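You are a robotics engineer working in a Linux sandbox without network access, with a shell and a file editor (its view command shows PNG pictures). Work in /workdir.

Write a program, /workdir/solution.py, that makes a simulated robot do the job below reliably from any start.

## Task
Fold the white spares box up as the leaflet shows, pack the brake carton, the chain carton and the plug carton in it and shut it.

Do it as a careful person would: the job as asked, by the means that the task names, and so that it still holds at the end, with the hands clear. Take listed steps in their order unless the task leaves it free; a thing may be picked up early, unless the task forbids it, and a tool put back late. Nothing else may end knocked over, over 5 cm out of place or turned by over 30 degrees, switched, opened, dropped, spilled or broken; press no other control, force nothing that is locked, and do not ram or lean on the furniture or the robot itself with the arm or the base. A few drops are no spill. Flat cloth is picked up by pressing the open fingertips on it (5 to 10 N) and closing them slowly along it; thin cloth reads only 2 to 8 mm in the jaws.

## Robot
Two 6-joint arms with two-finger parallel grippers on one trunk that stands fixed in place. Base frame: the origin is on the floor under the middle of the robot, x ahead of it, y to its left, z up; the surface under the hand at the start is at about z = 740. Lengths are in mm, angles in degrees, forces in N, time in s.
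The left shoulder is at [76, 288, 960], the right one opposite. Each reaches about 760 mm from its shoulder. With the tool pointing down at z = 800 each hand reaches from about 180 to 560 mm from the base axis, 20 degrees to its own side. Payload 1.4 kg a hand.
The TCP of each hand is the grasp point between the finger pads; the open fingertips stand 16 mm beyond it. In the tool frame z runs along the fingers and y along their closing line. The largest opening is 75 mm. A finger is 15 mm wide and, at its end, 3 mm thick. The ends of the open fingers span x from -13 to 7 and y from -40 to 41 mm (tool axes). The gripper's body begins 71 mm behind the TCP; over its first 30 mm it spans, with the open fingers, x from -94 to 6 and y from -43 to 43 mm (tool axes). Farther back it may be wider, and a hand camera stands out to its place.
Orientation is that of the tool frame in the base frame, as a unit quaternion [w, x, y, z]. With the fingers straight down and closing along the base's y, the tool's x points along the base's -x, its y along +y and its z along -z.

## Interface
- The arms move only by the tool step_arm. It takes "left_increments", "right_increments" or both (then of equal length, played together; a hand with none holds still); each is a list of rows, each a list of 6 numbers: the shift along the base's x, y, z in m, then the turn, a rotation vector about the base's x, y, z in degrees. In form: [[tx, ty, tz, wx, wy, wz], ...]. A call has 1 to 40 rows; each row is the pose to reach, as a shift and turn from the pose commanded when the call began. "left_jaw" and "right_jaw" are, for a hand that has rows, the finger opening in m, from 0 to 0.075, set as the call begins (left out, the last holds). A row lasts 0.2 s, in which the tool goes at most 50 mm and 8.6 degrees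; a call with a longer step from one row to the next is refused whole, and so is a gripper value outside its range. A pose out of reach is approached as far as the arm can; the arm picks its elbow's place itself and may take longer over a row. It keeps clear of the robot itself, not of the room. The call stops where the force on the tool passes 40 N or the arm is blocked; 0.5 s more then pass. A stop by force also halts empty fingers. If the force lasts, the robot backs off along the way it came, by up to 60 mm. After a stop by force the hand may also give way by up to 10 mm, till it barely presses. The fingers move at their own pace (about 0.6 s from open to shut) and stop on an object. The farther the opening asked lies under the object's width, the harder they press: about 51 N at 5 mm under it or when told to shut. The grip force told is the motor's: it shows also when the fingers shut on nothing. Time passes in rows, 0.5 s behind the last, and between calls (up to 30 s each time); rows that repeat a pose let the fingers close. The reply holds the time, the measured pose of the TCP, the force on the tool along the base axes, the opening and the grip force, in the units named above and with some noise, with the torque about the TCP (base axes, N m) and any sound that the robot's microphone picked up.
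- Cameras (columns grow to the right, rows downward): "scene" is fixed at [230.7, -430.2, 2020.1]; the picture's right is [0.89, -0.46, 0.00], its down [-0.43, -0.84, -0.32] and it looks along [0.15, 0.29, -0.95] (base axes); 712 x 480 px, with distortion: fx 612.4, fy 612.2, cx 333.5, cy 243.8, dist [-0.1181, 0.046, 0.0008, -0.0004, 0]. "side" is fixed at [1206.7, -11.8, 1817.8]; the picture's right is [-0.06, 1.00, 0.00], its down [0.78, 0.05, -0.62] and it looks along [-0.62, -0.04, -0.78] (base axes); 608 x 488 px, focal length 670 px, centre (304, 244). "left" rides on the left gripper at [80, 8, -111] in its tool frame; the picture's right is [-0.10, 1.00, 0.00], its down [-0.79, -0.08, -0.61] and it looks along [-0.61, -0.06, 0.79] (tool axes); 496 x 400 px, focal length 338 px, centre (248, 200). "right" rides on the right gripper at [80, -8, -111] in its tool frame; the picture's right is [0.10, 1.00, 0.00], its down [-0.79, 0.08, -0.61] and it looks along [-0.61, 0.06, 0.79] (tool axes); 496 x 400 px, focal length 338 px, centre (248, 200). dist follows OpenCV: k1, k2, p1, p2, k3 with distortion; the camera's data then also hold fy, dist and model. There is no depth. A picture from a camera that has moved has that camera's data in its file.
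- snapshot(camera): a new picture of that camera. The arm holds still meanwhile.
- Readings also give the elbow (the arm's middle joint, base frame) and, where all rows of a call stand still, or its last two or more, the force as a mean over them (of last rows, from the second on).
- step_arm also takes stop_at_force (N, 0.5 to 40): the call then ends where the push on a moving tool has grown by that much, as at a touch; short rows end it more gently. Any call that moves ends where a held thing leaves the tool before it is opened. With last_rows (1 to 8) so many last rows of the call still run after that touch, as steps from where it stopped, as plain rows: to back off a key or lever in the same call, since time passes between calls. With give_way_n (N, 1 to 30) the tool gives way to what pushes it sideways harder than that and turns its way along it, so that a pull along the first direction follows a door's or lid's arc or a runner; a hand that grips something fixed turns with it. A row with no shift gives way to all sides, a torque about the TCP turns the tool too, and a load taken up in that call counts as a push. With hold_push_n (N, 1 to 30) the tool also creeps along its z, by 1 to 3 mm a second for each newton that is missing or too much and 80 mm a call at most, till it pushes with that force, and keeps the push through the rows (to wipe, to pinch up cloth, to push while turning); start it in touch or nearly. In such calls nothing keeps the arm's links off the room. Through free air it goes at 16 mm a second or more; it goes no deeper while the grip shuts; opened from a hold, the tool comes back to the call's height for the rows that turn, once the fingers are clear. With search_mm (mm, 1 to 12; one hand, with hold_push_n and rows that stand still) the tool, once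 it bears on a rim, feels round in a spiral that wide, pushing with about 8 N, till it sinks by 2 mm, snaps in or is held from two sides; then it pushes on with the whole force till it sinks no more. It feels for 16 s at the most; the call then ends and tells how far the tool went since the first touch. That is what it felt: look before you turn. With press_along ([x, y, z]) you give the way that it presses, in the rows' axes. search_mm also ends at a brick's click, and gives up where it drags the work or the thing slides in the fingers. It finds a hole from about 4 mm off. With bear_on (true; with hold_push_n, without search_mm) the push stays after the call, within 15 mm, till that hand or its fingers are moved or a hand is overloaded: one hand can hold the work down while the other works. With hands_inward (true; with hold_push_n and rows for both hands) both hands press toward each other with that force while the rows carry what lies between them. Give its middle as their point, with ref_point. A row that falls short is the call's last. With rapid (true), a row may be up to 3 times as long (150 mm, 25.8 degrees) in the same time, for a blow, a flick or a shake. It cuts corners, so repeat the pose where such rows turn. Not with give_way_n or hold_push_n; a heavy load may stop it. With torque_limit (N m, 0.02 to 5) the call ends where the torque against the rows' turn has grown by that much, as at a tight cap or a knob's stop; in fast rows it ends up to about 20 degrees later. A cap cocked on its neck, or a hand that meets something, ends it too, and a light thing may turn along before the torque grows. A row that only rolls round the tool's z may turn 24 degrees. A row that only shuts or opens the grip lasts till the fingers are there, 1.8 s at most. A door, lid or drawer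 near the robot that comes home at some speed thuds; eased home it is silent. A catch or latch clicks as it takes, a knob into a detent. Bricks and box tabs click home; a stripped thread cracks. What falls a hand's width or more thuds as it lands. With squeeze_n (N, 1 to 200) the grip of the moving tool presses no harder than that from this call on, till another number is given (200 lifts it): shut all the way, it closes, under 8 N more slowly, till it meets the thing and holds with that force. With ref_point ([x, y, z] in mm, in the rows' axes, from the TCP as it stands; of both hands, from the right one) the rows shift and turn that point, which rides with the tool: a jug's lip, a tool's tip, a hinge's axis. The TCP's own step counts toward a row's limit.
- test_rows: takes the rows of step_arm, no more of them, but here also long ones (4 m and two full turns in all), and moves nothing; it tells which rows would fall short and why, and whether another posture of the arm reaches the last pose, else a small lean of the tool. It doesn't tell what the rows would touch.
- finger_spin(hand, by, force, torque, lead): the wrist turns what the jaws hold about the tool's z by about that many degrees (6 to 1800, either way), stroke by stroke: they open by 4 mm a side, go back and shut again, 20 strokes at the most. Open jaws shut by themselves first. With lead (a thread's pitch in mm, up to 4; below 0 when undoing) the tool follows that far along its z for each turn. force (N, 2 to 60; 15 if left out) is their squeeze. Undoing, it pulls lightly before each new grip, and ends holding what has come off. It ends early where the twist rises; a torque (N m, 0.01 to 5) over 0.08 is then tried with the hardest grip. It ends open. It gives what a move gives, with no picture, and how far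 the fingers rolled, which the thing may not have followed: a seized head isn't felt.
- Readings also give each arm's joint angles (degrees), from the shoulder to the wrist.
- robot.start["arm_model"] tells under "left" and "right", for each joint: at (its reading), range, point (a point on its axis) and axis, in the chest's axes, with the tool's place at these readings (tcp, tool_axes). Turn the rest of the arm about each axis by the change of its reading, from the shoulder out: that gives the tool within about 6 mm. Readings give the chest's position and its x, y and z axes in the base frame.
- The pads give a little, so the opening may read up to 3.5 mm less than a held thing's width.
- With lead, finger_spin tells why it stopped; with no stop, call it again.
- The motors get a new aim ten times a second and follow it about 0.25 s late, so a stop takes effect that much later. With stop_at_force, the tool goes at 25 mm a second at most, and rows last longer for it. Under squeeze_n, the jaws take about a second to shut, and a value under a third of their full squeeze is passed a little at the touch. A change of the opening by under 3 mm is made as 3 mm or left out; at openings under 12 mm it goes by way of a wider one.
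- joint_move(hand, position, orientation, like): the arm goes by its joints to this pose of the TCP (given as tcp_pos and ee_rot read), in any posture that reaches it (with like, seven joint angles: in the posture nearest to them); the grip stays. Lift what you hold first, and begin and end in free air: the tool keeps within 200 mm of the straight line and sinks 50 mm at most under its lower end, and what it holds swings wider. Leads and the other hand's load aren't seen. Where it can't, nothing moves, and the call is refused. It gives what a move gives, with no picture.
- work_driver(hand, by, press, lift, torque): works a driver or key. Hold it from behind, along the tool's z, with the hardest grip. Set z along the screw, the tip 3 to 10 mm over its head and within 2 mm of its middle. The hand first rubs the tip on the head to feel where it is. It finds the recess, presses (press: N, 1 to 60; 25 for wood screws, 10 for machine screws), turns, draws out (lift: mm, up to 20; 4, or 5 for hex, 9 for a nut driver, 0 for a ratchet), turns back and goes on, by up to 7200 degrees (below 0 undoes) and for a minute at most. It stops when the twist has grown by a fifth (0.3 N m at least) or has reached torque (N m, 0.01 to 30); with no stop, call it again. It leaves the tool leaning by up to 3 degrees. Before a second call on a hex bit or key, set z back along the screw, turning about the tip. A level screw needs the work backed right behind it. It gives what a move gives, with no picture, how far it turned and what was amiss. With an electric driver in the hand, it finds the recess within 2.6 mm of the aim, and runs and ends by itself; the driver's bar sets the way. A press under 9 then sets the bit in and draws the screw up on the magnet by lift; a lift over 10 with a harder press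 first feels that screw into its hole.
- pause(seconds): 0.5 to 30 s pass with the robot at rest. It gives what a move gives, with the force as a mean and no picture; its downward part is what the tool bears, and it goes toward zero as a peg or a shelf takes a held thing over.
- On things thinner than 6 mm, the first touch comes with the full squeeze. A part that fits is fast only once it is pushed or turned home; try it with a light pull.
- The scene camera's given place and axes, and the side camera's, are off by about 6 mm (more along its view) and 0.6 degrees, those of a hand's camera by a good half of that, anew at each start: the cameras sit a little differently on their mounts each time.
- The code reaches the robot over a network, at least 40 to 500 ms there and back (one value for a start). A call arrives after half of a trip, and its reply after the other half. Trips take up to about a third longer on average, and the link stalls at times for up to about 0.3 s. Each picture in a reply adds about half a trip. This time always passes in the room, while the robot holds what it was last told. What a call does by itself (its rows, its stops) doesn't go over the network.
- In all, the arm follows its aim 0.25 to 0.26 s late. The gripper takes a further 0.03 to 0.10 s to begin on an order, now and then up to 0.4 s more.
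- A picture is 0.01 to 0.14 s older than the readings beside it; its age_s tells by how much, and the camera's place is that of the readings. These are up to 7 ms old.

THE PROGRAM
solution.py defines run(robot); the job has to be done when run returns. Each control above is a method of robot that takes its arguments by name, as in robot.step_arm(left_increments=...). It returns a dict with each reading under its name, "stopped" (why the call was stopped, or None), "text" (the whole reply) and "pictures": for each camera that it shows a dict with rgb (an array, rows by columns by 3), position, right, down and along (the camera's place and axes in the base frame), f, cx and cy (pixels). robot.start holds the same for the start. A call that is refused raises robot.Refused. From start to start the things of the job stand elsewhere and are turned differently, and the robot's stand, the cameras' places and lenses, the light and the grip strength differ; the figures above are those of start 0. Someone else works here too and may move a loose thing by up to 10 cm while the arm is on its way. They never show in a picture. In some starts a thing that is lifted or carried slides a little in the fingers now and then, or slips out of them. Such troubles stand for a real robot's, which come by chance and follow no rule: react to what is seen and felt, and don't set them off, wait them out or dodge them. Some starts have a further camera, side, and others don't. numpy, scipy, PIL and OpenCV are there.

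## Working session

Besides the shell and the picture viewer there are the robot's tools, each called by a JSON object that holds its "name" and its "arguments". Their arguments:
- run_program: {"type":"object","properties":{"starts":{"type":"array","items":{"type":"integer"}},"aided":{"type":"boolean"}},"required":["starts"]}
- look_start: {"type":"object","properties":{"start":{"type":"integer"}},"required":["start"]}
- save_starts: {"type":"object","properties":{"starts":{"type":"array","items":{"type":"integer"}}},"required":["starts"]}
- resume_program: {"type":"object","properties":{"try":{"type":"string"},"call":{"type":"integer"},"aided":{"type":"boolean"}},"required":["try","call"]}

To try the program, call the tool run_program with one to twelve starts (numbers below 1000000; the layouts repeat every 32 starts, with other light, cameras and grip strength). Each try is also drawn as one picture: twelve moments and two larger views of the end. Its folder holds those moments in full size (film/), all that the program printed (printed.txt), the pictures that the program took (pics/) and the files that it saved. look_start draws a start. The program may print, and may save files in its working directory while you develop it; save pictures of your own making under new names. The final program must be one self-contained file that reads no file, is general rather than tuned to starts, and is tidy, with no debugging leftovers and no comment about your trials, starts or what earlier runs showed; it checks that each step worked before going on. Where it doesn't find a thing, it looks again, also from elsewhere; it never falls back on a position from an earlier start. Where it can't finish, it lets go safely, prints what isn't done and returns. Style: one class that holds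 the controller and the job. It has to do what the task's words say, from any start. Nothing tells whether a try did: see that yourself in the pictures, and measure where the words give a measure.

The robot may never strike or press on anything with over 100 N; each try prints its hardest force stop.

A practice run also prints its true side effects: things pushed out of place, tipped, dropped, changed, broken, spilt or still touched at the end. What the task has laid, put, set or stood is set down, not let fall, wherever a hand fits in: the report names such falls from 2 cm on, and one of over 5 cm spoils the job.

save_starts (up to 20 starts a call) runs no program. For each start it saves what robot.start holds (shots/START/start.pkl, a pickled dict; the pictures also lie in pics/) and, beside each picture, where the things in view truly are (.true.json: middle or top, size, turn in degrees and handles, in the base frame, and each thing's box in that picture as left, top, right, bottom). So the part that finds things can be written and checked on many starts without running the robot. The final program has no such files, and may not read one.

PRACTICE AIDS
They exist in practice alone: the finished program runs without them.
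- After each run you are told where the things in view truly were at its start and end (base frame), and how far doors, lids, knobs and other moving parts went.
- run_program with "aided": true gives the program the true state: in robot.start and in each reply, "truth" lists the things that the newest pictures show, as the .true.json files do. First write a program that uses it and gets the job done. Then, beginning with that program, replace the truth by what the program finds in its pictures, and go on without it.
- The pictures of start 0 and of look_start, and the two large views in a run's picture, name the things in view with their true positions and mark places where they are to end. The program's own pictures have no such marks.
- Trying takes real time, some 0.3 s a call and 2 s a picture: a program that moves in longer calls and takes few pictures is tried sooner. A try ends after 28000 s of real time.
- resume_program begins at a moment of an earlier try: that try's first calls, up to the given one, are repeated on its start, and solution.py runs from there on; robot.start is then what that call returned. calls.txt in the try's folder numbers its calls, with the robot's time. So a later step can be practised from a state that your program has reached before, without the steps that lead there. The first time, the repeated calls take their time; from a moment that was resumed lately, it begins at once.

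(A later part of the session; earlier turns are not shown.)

View /tmp/a.png

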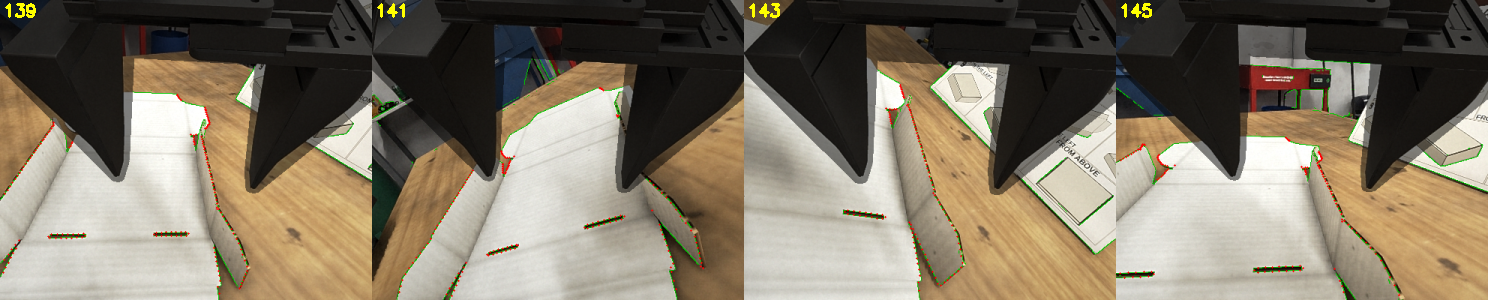

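```bash
cd /workdir; wc -l dev/*.py; cat dev/a_geo.py dev/c_arm.py
```

```text
  171 dev/a_geo.py
  190 dev/b_pic.py
   81 dev/base.py
   66 dev/c_arm.py
  213 dev/d_core.py
   29 dev/e1.py
   18 dev/e2.py
   24 dev/e3.py
   14 dev/e4.py
   15 dev/e5.py
  259 dev/e_job1.py
   75 dev/e_job2.py
   63 dev/e_job3.py
  354 dev/geo.py
   46 dev/solver.py
    1 dev/x0.py
   12 dev/x1.py
   17 dev/x2.py
   18 dev/x3.py
   61 dev/z_dev.py
 1727 total
from types import SimpleNamespace

import cv2
import numpy as np
from scipy import ndimage
from scipy.spatial import cKDTree
from scipy.spatial.transform import Rotation

TABLE = 740.0
CARD = 3.0
EX, EY, EZ = np.eye(3)


# ---------------------------------------------------------------- geometry

def vec(*values):
    return np.array(values, float)


def unit(v):
    return v / np.linalg.norm(v, axis=-1, keepdims=True)


def turn(axis, degrees):
    x, y, z = unit(np.asarray(axis, float))
    cross, angle = np.array([[0, -z, y], [z, 0, -x], [-y, x, 0]]), np.radians(degrees)
    return np.eye(3) + np.sin(angle) * cross + (1 - np.cos(angle)) * cross @ cross


def rotvec(matrix):
    return Rotation.from_matrix(matrix).as_rotvec(degrees=True)


def matrix(degrees):
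    return Rotation.from_rotvec(np.array(degrees, float), degrees=True).as_matrix()


def from_quaternion(q):
    return Rotation.from_quat([*q[1:], q[0]]).as_matrix()


def polar(degrees):
    return vec(np.cos(np.radians(degrees)), np.sin(np.radians(degrees)), 0)


def bearing(v):
    return np.degrees(np.arctan2(v[1], v[0]))


def wrap(degrees):
    return (degrees + 180) % 360 - 180


def tool(heading=0.0, pitch=0.0, roll=0.0):
    """Tool axes. The hand's front faces the heading; the fingers point down, by pitch to the front, by roll to its left."""
    return turn(EZ, heading) @ turn(EY, -pitch) @ turn(EX, roll) @ np.diag([-1.0, 1.0, -1.0])


# ---------------------------------------------------------------- the blank
# Box frame: origin under the middle of the floor, x to the right, y to the lid, z up.

def mirrored(points):
    return [(-x, y) for x, y in points]


def symmetric(points):
    return points + mirrored(points)[::-1]


def blank_panels():
    """name: (parent, a point of the crease, direction from the crease into the panel, convex outline)."""
    panels = {
        'floor': (None, (0, 0), (0, 1), symmetric([(96.5, -76.5), (96.5, 76.5)])),
        'front': ('floor', (0, -76.5), (0, -1), symmetric([(96.5, -124.5), (96.5, -76.5)])),
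        'top': ('front', (0, -124.5), (0, -1), symmetric([(93.5, -130.8), (93.5, -124.5)])),
        'inner': ('top', (0, -130.8), (0, -1), symmetric([(91, -178), (93.5, -130.8)])),
        'back': ('floor', (0, 76.5), (0, 1), symmetric([(96.5, 76.5), (96.5, 124.8)])),
        'lid': ('back', (0, 124.8), (0, 1), symmetric([(92.7, 124.8), (92.7, 268)])),
        'flap': ('lid', (0, 268), (0, 1), symmetric([(86, 268), (76, 308)])),
    }
    for side, sign in (('left', -1), ('right', 1)):
        flip = mirrored if sign < 0 else list
        panels[side + ' side'] = ('floor', (sign * 96.5, 0), (sign, 0),
                                  flip([(96.5, -73.5), (144.5, -73.5), (144.5, 73.5), (96.5, 73.5)]))
        panels[side + ' front ear'] = (side + ' side', (0, -73.5), (0, -1),
                                       flip([(100, -73.5), (100, -133.5), (133, -133.5), (143, -113), (143, -73.5)]))
        panels[side + ' back ear'] = (side + ' side', (0, 73.5), (0, 1),
                                      flip([(100, 73.5), (143, 73.5), (143, 109), (133, 128.5), (100, 128.5)]))
        panels[side + ' wing'] = ('lid', (sign * 92.7, 0), (sign, 0),
                                  flip([(92.7, 130.5), (100, 132.5), (109, 139), (116, 147), (125, 161), (132.5, 176),
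                                        (132.5, 245), (92.7, 261)]))
    return panels


PANELS = blank_panels()
CREASES = [name for name in PANELS if name != 'floor']


def anticlockwise(points):
    points = np.array(points, float)
    return points if cv2.contourArea(points.astype(np.float32), True) > 0 else points[::-1]


OUTLINES = {name: anticlockwise(panel[3]) for name, panel in PANELS.items()}


def within(outline, xy, margin=0.0):
    """Which of the flat points lie within a convex anticlockwise outline."""
    along = unit(np.roll(outline, -1, 0) - outline)
    outward = np.stack([along[:, 1], -along[:, 0]], 1)
    return (xy @ outward.T - (outline * outward).sum(1) < margin).all(-1)


def rim_samples(step=5.0):
    """Points on the rims of all panels: panel, flat place, outward direction, whether the rim is a cut, whether a slot's."""
    rims = [(name, outline, 1) for name, outline in OUTLINES.items()]
    for sign in (-1, 1):
        slot = [(sign * 35, -72.7), (sign * 71.5, -72.7), (sign * 71.5, -68.3), (sign * 35, -68.3)]
        rims.append(('floor', anticlockwise(slot), -1))
    rows = []
    for name, outline, facing in rims:
        for a, b in zip(outline, np.roll(outline, -1, 0)):
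            count = max(1, round(np.linalg.norm(b - a) / step))
            along = unit(b - a)
            outward = facing * vec(along[1], -along[0])
            for share in (np.arange(count) + 0.5) / count:
                point = a + share * (b - a)
                cut = facing < 0 or not any(within(o, point + outward) for o in OUTLINES.values())
                if name == 'inner' and outward[1] < -0.9 and 36 < abs(point[0]) < 70:
                    point = point + CARD * outward
                rows.append((list(PANELS).index(name), *point, *outward, cut, facing < 0))
    rows = np.array(rows, float)
    flat = np.zeros((len(rows), 1))
    return rows[:, 0].astype(int), np.hstack([rows[:, 1:3], flat]), np.hstack([rows[:, 3:5], flat]), rows[:, 5] > 0, rows[:, 6] > 0


RIM_PANEL, RIM_POINT, RIM_OUT, RIM_CUT, RIM_SLOT = rim_samples()


def panel_frames(angles):
    """For each panel the rotation and shift that take its flat mid-plane into the box frame."""
    frames = {}
    for name, (parent, point, inward, _) in PANELS.items():
        if parent is None:
            frames[name] = np.eye(3), vec(0, 0, CARD / 2)
            continue
        rot, shift = frames[parent]
        fold, point = turn(np.cross(vec(*inward, 0), EZ), angles[name]), vec(*point, 0)
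        frames[name] = rot @ fold, shift + rot @ (point - fold @ point)
    return frames


def card_points(angles):
    """Points all over the card (box frame)."""
    grid = np.mgrid[-140:141:20, -170:301:20, 0:1].reshape(3, -1).T
    return np.vstack([np.vstack([RIM_POINT[RIM_PANEL == i][::2], grid[within(OUTLINES[name], grid[:, :2])]]) @ rot.T + shift
                      for i, (name, (rot, shift)) in enumerate(panel_frames(angles).items())])


def card_depth(frames, eye, rays):
    """Per panel, at how many ray lengths from the eye each ray meets it (infinite where it does not)."""
    depths = []
    for name, (rot, shift) in frames.items():
        origin, along = (eye - shift) @ rot, rays @ rot
        origin[2] -= np.sign(origin[2]) * CARD / 2
        reach = -origin[2] / np.where(np.abs(along[:, 2]) < 1e-9, 1e-9, along[:, 2])
        hit = within(OUTLINES[name], origin[:2] + reach[:, None] * along[:, :2], 0.3) & (reach > 0)
        depths.append(np.where(hit, reach, np.inf))
    return np.array(depths)


# ---------------------------------------------------------------- the arms

JOINTS = [0, 1, 3, 4, 5, 6]
STIFFNESS = vec(300, 300, 300, 20, 20, 20) * 1000
TIP = 16.0
# What sets a hand off its readings: six joint offsets (degrees), the give of five joints (degrees per N m), a shift (mm).
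ERROR_SPREAD = vec(0.5, 0.5, 0.5, 4, 4, 4, 0.3, 0.3, 1, 1, 1, 8, 8, 8)


def arm_of(start, hand):
    model = start['arm_model'][hand]
    chest, axes = vec(*start['chest position']), np.array(start['chest axes'], float)
    return SimpleNamespace(home=vec(*model['at'])[JOINTS], limits=np.array(model['range'], float)[JOINTS],
                           points=chest + np.array(model['point'])[JOINTS] @ axes, axes=unit(np.array(model['axis'])[JOINTS] @ axes),
                           tcp=chest + vec(*model['tcp']) @ axes,
                           rot=Rotation.from_matrix((np.array(model['tool_axes']) @ axes).T).as_matrix())


def forward(arm, joints):
    """The tool's place and axes, and the points and axes of the joints."""
    rot, shift, points, axes = np.eye(3), np.zeros(3), [], []
    for point, axis, angle in zip(arm.points, arm.axes, joints - arm.home):
        points.append(rot @ point + shift)
        axes.append(rot @ axis)
        rot = rot @ turn(axis, angle)
        shift = points[-1] - rot @ point
    return rot @ arm.tcp + shift, rot @ arm.rot, np.array(points), np.array(axes)


def inverse(arm, pose, margin=0.0):
    """Joint angles for a pose, and by how many millimetres they miss it."""
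    heading = bearing(pose[0] - arm.points[0])
    joints = vec(-heading, 50, 70, 40, 90, np.clip(wrap(bearing(-pose[1][:, 0]) - heading), -110, 110))
    for _ in range(40):
        place, rot, points, axes = forward(arm, joints)
        miss = np.r_[pose[0] - place, 3.5 * rotvec(pose[1] @ rot.T)]
        if np.linalg.norm(miss) < 0.1:
            break
        slopes = np.r_[np.radians(np.cross(axes, place - points)).T, 3.5 * axes.T]
        step = slopes.T @ np.linalg.solve(slopes @ slopes.T + 0.008 * np.eye(6), miss)
        joints = np.clip(joints + step * min(1, 20 / np.abs(step).max()), arm.limits[:, 0] + margin, arm.limits[:, 1] - margin)
    return joints, np.linalg.norm(miss)


def give(arm, joints, force):
    """How far the soft joints let the fingertips yield to a force."""
    place, rot, points, axes = forward(arm, joints)
    levers = np.cross(axes, place + TIP * rot[:, 2] - points)
    return levers.T @ (levers @ force / STIFFNESS)


def hand_error(arm, joints, errors):
    """The shift and the rotation that take the read pose of a hand to its true pose."""
    def bent(angles):
        place, rot, points, axes = forward(arm, angles)
        masses = [(0.6, points[1:3].mean(0), 1), (0.8, points[2:4].mean(0), 2), (0.45, points[3], 2), (0.4, points[4], 3),
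                  (0.4, points[5], 4), (0.7, (points[5] + place) / 2, 5)]
        load = vec(*(sum(mass * (centre - points[i]) for mass, centre, link in masses if link >= i) @ np.cross(axes[i], EZ)
                     for i in range(1, 6))) * 0.00981
        true_place, true_rot, _, _ = forward(arm, angles + errors[:6] + np.r_[0, errors[6:11] * load])
        return true_place - place, true_rot @ rot.T

    shift, rot = bent(joints)
    return shift - bent(arm.home)[0] + errors[11:], rot
```

```bash
cd /workdir; cat dev/b_pic.py dev/d_core.py
```

```text
# ---------------------------------------------------------------- pictures

def view_of(picture):
    axes = np.array([picture['right'], picture['down'], picture['along']], float).T
    rgb = np.asarray(picture['rgb'], np.float32)
    dist = picture.get('dist')
    return SimpleNamespace(rgb=rgb, eye=vec(*picture['position']), axes=Rotation.from_matrix(axes).as_matrix(),
                           focal=vec(picture['f'], picture.get('fy', picture['f'])), centre=vec(picture['cx'], picture['cy']),
                           dist=np.zeros(5) if dist is None else vec(*dist), blind=np.zeros(rgb.shape[:2], np.uint8))


def project(view, points):
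    local = (points - view.eye) @ view.axes
    depth = np.maximum(local[..., 2], 1.0)
    x, y = local[..., 0] / depth, local[..., 1] / depth
    k1, k2, p1, p2, k3 = view.dist
    r2 = np.minimum(x * x + y * y, 1.5)
    gain = 1 + r2 * (k1 + r2 * (k2 + r2 * k3))
    x, y = x * gain + 2 * p1 * x * y + p2 * (r2 + 2 * x * x), y * gain + p1 * (r2 + 2 * y * y) + 2 * p2 * x * y
    return np.stack([x, y], -1) * view.focal + view.centre


def sees(view, pixels, border=4):
    height, width = view.blind.shape
    u, v = np.round(pixels).astype(int).T
    inside = (u >= border) & (u < width - border) & (v >= border) & (v < height - border)
    return inside & (view.blind[np.clip(v, 0, height - 1), np.clip(u, 0, width - 1)] == 0)


def hide(view, points, margin):
    """Leave out the part of the picture that a convex body covers."""
    hull = cv2.convexHull(np.round(np.clip(project(view, points), -3000, 3000)).astype(np.int32))
    cv2.fillPoly(view.blind, [hull], 1)
    cv2.polylines(view.blind, [hull], True, 1, 2 * margin)


def balanced(view):
    """The picture scaled so that the white card is about 1 in each colour."""
    smooth = cv2.GaussianBlur(view.rgb, (0, 0), 1.5).reshape(-1, 3)
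    blue = smooth[:, 2]
    return view.rgb / np.median(smooth[blue >= 0.9 * np.percentile(blue, 98)], 0)


def sample(image, pixels):
    return ndimage.map_coordinates(image, pixels.T[::-1], order=1, mode='nearest')


def card_edges(view):
    """Pixels where white card borders on brown (the table or a cut edge), and the directions out of the card."""
    colour = cv2.GaussianBlur(balanced(view), (0, 0), 0.8)
    level = np.sqrt(colour[..., 2])
    gx, gy = (cv2.Sobel(level, cv2.CV_32F, *order, scale=1 / 8) for order in ((1, 0), (0, 1)))
    strength = np.hypot(gx, gy)
    v, u = np.nonzero((strength > 0.018) & (view.blind == 0))
    place, here = np.stack([u, v], 1).astype(float), strength[v, u]
    out = -np.stack([gx[v, u], gy[v, u]], 1) / here[:, None]
    before, after = sample(strength, place - out), sample(strength, place + out)
    brown = (colour[..., 0] - colour[..., 2]) / (colour[..., 0] + colour[..., 2] + 0.04)
    inner = sample(brown, place - 3.5 * out)
    outer = np.maximum(sample(brown, place + 1.5 * out), sample(brown, place + 3 * out))
    keep = (here >= before) & (here > after) & (inner < 0.16) & (outer > inner + 0.06)
    keep &= sample(colour[..., 2], place - 3 * out) > 0.3
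    shift = 0.5 * (before - after) / np.minimum(before - 2 * here + after, -1e-6)
    return (place + np.clip(shift, -0.5, 0.5)[:, None] * out)[keep], out[keep].astype(float)


def rims(blank, chosen, face):
    """Rim points on the upper (1) or lower (-1) face of the card, in the box frame, with their outward and face directions."""
    rots, shifts = (np.array(part)[RIM_PANEL[chosen]] for part in zip(*panel_frames(blank.angles).values()))
    normal = face[:, None] * rots[:, :, 2]
    points = np.einsum('nij,nj->ni', rots, RIM_POINT[chosen]) + shifts + CARD / 2 * normal
    return points, np.einsum('nij,nj->ni', rots, RIM_OUT[chosen]), normal


def blank_pixels(view, blank, points):
    return project(view, blank.origin + points @ blank.rot.T)


def visible_rims(view, blank):
    """The rim points where white should border on brown, their faces, their pixels and the way to the brown in the picture."""
    chosen, face = np.tile(np.arange(len(RIM_POINT)), 2), np.repeat([1, -1], len(RIM_POINT))
    points, out, normal = rims(blank, chosen, face)
    frames, eye = panel_frames(blank.angles), (view.eye - blank.origin) @ blank.rot
    pixels, rays = blank_pixels(view, blank, points), points - eye
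    distance = np.linalg.norm(rays, axis=1)
    faced = -(rays * normal).sum(1) > 0.15 * distance
    cut_shows = RIM_CUT[chosen] & (-(rays * out).sum(1) * CARD * view.focal[0] > 2.2 * distance ** 2)
    keep = np.flatnonzero(sees(view, pixels) & (faced | cut_shows))
    clear = card_depth(frames, eye, rays[keep]).min(0) > 1 - 2.5 / distance[keep]
    past = rays + np.where(faced[:, None], 4 * out - CARD * normal, 2 * normal)
    on_card = np.isfinite(card_depth(frames, eye, past[keep]).min(0)) & ~RIM_SLOT[chosen[keep]]
    keep = keep[clear & np.where(faced[keep], cut_shows[keep] | ~on_card, on_card)]
    brownward = np.where(faced[:, None], out, -normal)[keep]
    along = blank_pixels(view, blank, (points + np.cross(normal, out))[keep]) - pixels[keep]
    across = unit(np.stack([along[:, 1], -along[:, 0]], 1) + 1e-9)
    across *= np.sign((across * (blank_pixels(view, blank, points[keep] + brownward) - pixels[keep])).sum(1))[:, None]
    return chosen[keep], face[keep], pixels[keep], across


def fit_blank(view, blank, pivot, spread, loose, guesses=({},)):
    """Fit the blank's rims to the edges in a view; None where too little of it shows.

    spread is the doubt of its pose (three turns about the pivot, three shifts), loose that of single creases;
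    a guess names creases that start from another angle."""
    edges, normals = card_edges(view)
    spread = vec(*spread, *loose.values())

    def changed(change):
        tilt = matrix(change[:3])
        angles = {**blank.angles, **{name: blank.angles[name] + c for name, c in zip(loose, change[6:])}}
        return SimpleNamespace(rot=tilt @ blank.rot, origin=pivot + tilt @ (blank.origin - pivot) + change[3:6], angles=angles)

    def refine(guess, widest):
        change = guess
        for scale in [scale for scale in (40, 28, 20, 14, 10, 7, 5, 3.5, 2.5, 1.8, 1.3, 1.3) if scale <= widest]:
            chosen, face, pixels, across = visible_rims(view, changed(change))
            if len(chosen) < 12:
                return None
            weight = 2.0 * max(scale, 2.0)
            distance, index = cKDTree(np.hstack([edges, weight * normals])).query(np.hstack([pixels, weight * across]))
            miss = ((edges[index] - pixels) * across).sum(1)
            trust = np.clip(1 - (distance / (2.5 * scale)) ** 2, 0, None) ** 2 / (2 * scale) ** 2
            nudged = [changed(c) for c in change + 0.01 * np.eye(len(change))]
            slopes = np.stack([((blank_pixels(view, b, rims(b, chosen, face)[0]) - pixels) * across).sum(1) / 0.01
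                               for b in nudged], 1)
            covariance = np.linalg.inv(slopes.T @ (slopes * trust[:, None]) + np.diag(spread ** -2))
            change = change + covariance @ (slopes.T @ (trust * miss) - (change - guess) / spread ** 2)
        hit = distance < 2.5
        support = {name: int(hit[RIM_PANEL[chosen] == i].sum()) for i, name in enumerate(PANELS)}
        return SimpleNamespace(blank=changed(change), covariance=covariance, found=hit.sum(), share=hit.mean(), support=support,
                               score=hit.sum() - 0.4 * (~hit).sum())

    if len(edges) < 20:
        return None
    best = None
    for widest in (10, 20, 40):
        for guess in guesses:
            fit = refine(vec(*np.zeros(6), *(guess.get(name, blank.angles[name]) - blank.angles[name] for name in loose)), widest)
            if fit and (best is None or fit.score > best.score):
                best = fit
        if best and best.share > 0.8:
            break
    return best


def finger_body(width, sign):
    """Corners of one finger in tool axes."""
    half = width / 2
    corners = [(6, half, 16), (-6, half, 16), (6, half + 3, 16), (-6, half + 3, 16), (6, half + 12, -15),
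               (6, half, -70), (6, half + 30, -62), (-88, half, -62), (-88, half + 30, -62)]
    return np.array(corners) * vec(1, sign, 1)


PALM = np.array([(x, y, z) for x in (9, -94) for y in (-80, 80) for z in (-66, -85)], float)


def fingertip_pixel(view, expected):
    """The end of the dark finger that reaches up into the picture near the expected pixel, or None."""
    u, v = np.round(expected).astype(int)
    window = cv2.GaussianBlur(view.rgb[v - 35:v + 45, u - 45:u + 45].max(2), (0, 0), 0.7)
    finger, ground = np.percentile(window[-12:], 10), np.percentile(window[:20], 30)
    if ground < 1.6 * finger:
        return None
    _, labels = cv2.connectedComponents((window < finger + 0.35 * (ground - finger)).astype(np.uint8))
    counts = np.bincount(labels[-1], minlength=2)
    counts[0] = 0
    rows, columns = np.nonzero(labels == counts.argmax())
    end = rows <= rows.min() + 2
    if not counts.any() or rows.min() < 5 or np.ptp(columns[end]) > 12 or (rows <= rows.min() + 12).sum() > 260:
        return None
    return vec(u - 45 + columns[end].mean(), v - 35 + rows.min() - 0.5)


def mount_offset(view, position, rot, width):
    """How far the hand's camera sits from its given place (tool axes), judged by the open fingertips; None if unseen."""
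    tips = position + np.array([(6, sign * (width / 2 + 1.9), 16) for sign in (-1, 1)]) @ rot.T
    seen = [fingertip_pixel(view, pixel) for pixel in project(view, tips)]
    if any(pixel is None for pixel in seen):
        return None
    offset = np.zeros(3)
    for _ in range(4):
        now = project(view, tips - rot @ offset)
        slopes = np.stack([(project(view, tips - rot @ (offset + step)) - now).ravel() for step in np.eye(3)], 1)
        offset += np.linalg.lstsq(slopes, (seen - now).ravel(), rcond=None)[0]
    return offset if np.abs(seen - now).max() < 2 and np.linalg.norm(offset) < 20 else None


WRIST = np.array([(x, y, z) for x in (105, -94) for y in (-55, 55) for z in (-85, -260)], float)


# ---------------------------------------------------------------- the job

HANDS = ('left', 'right')
ERRORS = {'left': slice(0, 14), 'right': slice(14, 28)}
PLACE = slice(28, 31)
PARKED = {'left': (vec(280, 480, 1000), tool(40)), 'right': (vec(280, -450, 1000), tool(-30))}
SIDES = ('left side', 'right side')
WALL = 48.0
BOARD = vec(160, 280)
NEAR, FAR = 235.0, 672.0
OPEN = 75.0
DOWN = [0, 0, -1]


class Unfinished(Exception):
    pass


class BoxFolder:
    def __init__(self, robot):
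        self.robot, self.reply = robot, robot.start
        self.arms = {hand: arm_of(robot.start, hand) for hand in HANDS}
        self.state = np.zeros(31)
        self.covariance = np.diag(np.r_[ERROR_SPREAD, ERROR_SPREAD, 15, 15, 3] ** 2)
        self.angles = dict.fromkeys(CREASES, 0.0)
        self.doubts = dict.fromkeys(CREASES, 0.0)
        self.mounts = {hand: [] for hand in HANDS}
        self.aims = {hand: self.pose(hand) for hand in HANDS}

    # ------------------------------------------------------------ readings

    def call(self, control, **arguments):
        reply = getattr(self.robot, control)(**arguments)
        self.reply = {**self.reply, **reply}
        return reply

    def read_pose(self, hand):
        return vec(*self.reply[hand + '_tcp_pos']), from_quaternion(self.reply[hand + '_ee_rot'])

    def joints(self, hand):
        return vec(*self.reply[hand + '_joint angles'])[JOINTS]

    def pose(self, hand, state=None):
        """Where the hand truly is, as far as its errors are known."""
        place, rot = self.read_pose(hand)
        shift, tilt = hand_error(self.arms[hand], self.joints(hand), (self.state if state is None else state)[ERRORS[hand]])
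        return place + shift, tilt @ rot

    def as_read(self, hand, pose):
        """What the hand reads when it truly is at a pose."""
        arm, errors = self.arms[hand], self.state[ERRORS[hand]]
        shift, tilt = hand_error(arm, inverse(arm, pose)[0] - errors[:6], errors)
        return pose[0] - shift, tilt.T @ pose[1]

    def reaches(self, hand, pose, margin=3.0):
        return inverse(self.arms[hand], self.as_read(hand, pose), margin)[1] < 1

    def width(self, hand):
        return self.reply[hand + '_width']

    def force(self, hand):
        return vec(*self.reply[hand + '_contact_force'])

    # ------------------------------------------------------------ the box

    def blank(self, state=None):
        x, y, yaw = (self.state if state is None else state)[PLACE]
        return SimpleNamespace(rot=turn(EZ, yaw), origin=vec(x, y, TABLE), angles=dict(self.angles))

    def world(self, point):
        blank = self.blank()
        return blank.origin + blank.rot @ vec(*point)

    def at(self, point, axes, finger=0.0):
        """The pose that puts a fingertip (finger: its place along the tool's y) at a point; all in the box frame."""
        return self.world(point - axes @ vec(0, finger, TIP)), self.blank().rot @ axes

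    def tip(self, hand, finger=0.0):
        """Where a fingertip is, in the box frame."""
        blank, (place, rot) = self.blank(), self.pose(hand)
        return (place + rot @ vec(0, finger, TIP) - blank.origin) @ blank.rot

    def disturbed(self, shift=4.0, angle=2.0):
        self.covariance[PLACE, PLACE] += np.diag(vec(shift, shift, angle) ** 2)

    def expect(self, doubt, angles):
        self.angles.update(angles)
        self.doubts.update(dict.fromkeys(angles, doubt))

    # ------------------------------------------------------------ moving

    def move(self, hand, *poses, speed=40.0, spin=8.0, rest=0, jaw=None, **options):
        """Lead a hand through true poses (speed and spin per row); tells whether it was stopped."""
        keys = [self.as_read(hand, pose) for pose in (self.aims[hand], *poses)]
        rows = []
        for (place, rot), (next_place, next_rot) in zip(keys, keys[1:]):
            swing = rotvec(next_rot @ rot.T)
            count = int(np.ceil(max(np.linalg.norm(next_place - place) / speed, np.linalg.norm(swing) / spin, 0.01)))
            rows += [(place + share * (next_place - place), matrix(share * swing) @ rot) for share in np.arange(1, count + 1) / count]
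        rows += [keys[-1]] * rest
        if jaw is not None:
            options[hand + '_jaw'] = float(np.clip(jaw, 0, OPEN)) / 1000
        place, rot = keys[0]
        for first in range(0, len(rows), 40):
            part = rows[first:first + 40]
            options[hand + '_increments'] = [[*map(float, (p - place) / 1000), *map(float, rotvec(r @ rot.T))] for p, r in part]
            reply = self.call('step_arm', **options)
            if reply['stopped'] or 'out of reach' in reply['text']:
                self.aims[hand] = self.pose(hand)
                return True
            place, rot = part[-1]
        if 'hold_push_n' in options:
            self.aims[hand] = self.pose(hand)
        elif poses:
            self.aims[hand] = poses[-1]
        return False

    def allowed(self, hand, poses):
        """Whether the robot would lead a hand through these poses."""
        (place, rot), *keys = (self.as_read(hand, pose) for pose in (self.aims[hand], *poses))
        rows = [[*map(float, (p - place) / 1000), *map(float, rotvec(r @ rot.T))] for p, r in keys]
        return 'short' not in self.call('test_rows', **{hand + '_increments': rows})['text']

    def settle(self, hand, pose, within=1.0, tries=3):
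        """Bring a free hand to a pose by its readings; tells how far off it stays."""
        for attempt in range(tries + 1):
            now = self.pose(hand)
            miss = max(np.linalg.norm(pose[0] - now[0]), np.linalg.norm(rotvec(pose[1] @ now[1].T)))
            if miss < within or attempt == tries:
                break
            self.aims[hand] = now
            self.move(hand, pose)
        self.aims[hand] = pose
        return miss

    def steer(self, hand, poses, jaws=None, most=12.0):
        """Lead a hand through poses one by one, and make up at each for what it trails (by most at the most)."""
        ahead = np.zeros(3)
        for pose, jaw in zip(poses, jaws or [None] * len(poses)):
            place, rot = self.aims[hand]
            wanted = ahead + 0.8 * (place - self.pose(hand)[0])
            wanted *= min(1.0, most / np.linalg.norm(wanted))
            self.aims[hand], ahead = (place - wanted + ahead, rot), wanted
            if self.move(hand, pose, speed=6, spin=4, jaw=jaw):
                return True
            self.log('steer', hand, finger=-self.width(hand) / 2)
        self.aims[hand] = self.aims[hand][0] + ahead, self.aims[hand][1]
        return False

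    # ------------------------------------------------------------ looking

    def hand_view(self, hand):
        """A new picture of a hand's camera, put where the camera truly is."""
        view = view_of(self.call('snapshot', camera=hand)['pictures'][hand])
        read_place, read_rot = self.read_pose(hand)
        width = self.width(hand)
        if width > 40 and len(self.mounts[hand]) < 9:
            offset = mount_offset(view, read_place, read_rot, width)
            self.mounts[hand] += [] if offset is None else [offset]
        place, rot = self.pose(hand)
        mount = np.median(self.mounts[hand], 0) if self.mounts[hand] else np.zeros(3)
        view.eye = place + rot @ ((view.eye - read_place) @ read_rot + mount)
        view.axes = rot @ read_rot.T @ view.axes
        for owner in HANDS:
            place, rot = self.pose(owner)
            bodies = [finger_body(self.width(owner), sign) for sign in (-1, 1)] + [PALM] + ([] if owner == hand else [WRIST])
            for body in bodies:
                points = place + body @ rot.T
                if owner == hand or ((points - view.eye) @ view.axes[:, 2]).min() > 20:
                    hide(view, points, 6)
        return view

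    def look(self, hand, guesses=({},)):
        """Fit the box in a hand's picture, and learn from it the box's place, its creases and the hand's errors."""
        view = self.hand_view(hand)
        place, rot = self.pose(hand)
        self.covariance[ERRORS[hand], ERRORS[hand]] += np.diag(np.r_[np.zeros(3), np.full(3, 0.1), np.zeros(5), np.full(3, 0.3)] ** 2)
        used = np.r_[ERRORS[hand], PLACE]

        def misfit(state, seen):
            blank, (hand_place, hand_rot) = self.blank(state), self.pose(hand, state)
            in_box = blank.origin + blank.rot @ seen.rot.T @ (place - seen.origin)
            return np.r_[rotvec(hand_rot @ rot.T @ seen.rot @ blank.rot.T), hand_place - in_box]

        def slopes(state, seen):
            result, now = np.zeros((6, len(state))), misfit(state, seen)
            for i in used:
                result[:, i] = (misfit(state + 0.01 * np.eye(len(state))[i], seen) - now) / 0.01
            return result

        slope = slopes(self.state, self.blank())
        spread = 1.5 * np.sqrt(np.diag(slope @ self.covariance @ slope.T)) + vec(1, 1, 1, 2, 2, 2)
        loose = {name: doubt for name, doubt in self.doubts.items() if doubt > 0}
        fit = fit_blank(view, self.blank(), place, spread, loose, guesses)
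        self.report(hand, view, fit)
        if fit is None or fit.found < 25 or fit.share < 0.6:
            return None
        noise = fit.covariance[:6, :6] + np.diag(vec(0.15, 0.15, 0.15, 0.4, 0.4, 0.4) ** 2)
        state = self.state
        for _ in range(2):
            gain = self.covariance @ slope.T @ np.linalg.inv(slope @ self.covariance @ slope.T + noise)
            state = self.state - gain @ (misfit(state, fit.blank) + slope @ (self.state - state))
            last, slope = slope, slopes(state, fit.blank)
        aims = {owner: self.as_read(owner, self.aims[owner]) for owner in HANDS}
        self.state, self.covariance = state, self.covariance - gain @ last @ self.covariance
        for owner, (aim_place, aim_rot) in aims.items():
            shift, tilt = hand_error(self.arms[owner], self.joints(owner), state[ERRORS[owner]])
            self.aims[owner] = aim_place + shift, tilt @ aim_rot
        for name, variance in zip(loose, np.diag(fit.covariance)[6:]):
            if fit.support[name] >= 4:
                self.angles[name], self.doubts[name] = fit.blank.angles[name], max(np.sqrt(variance), 3.0)
        return fit
```

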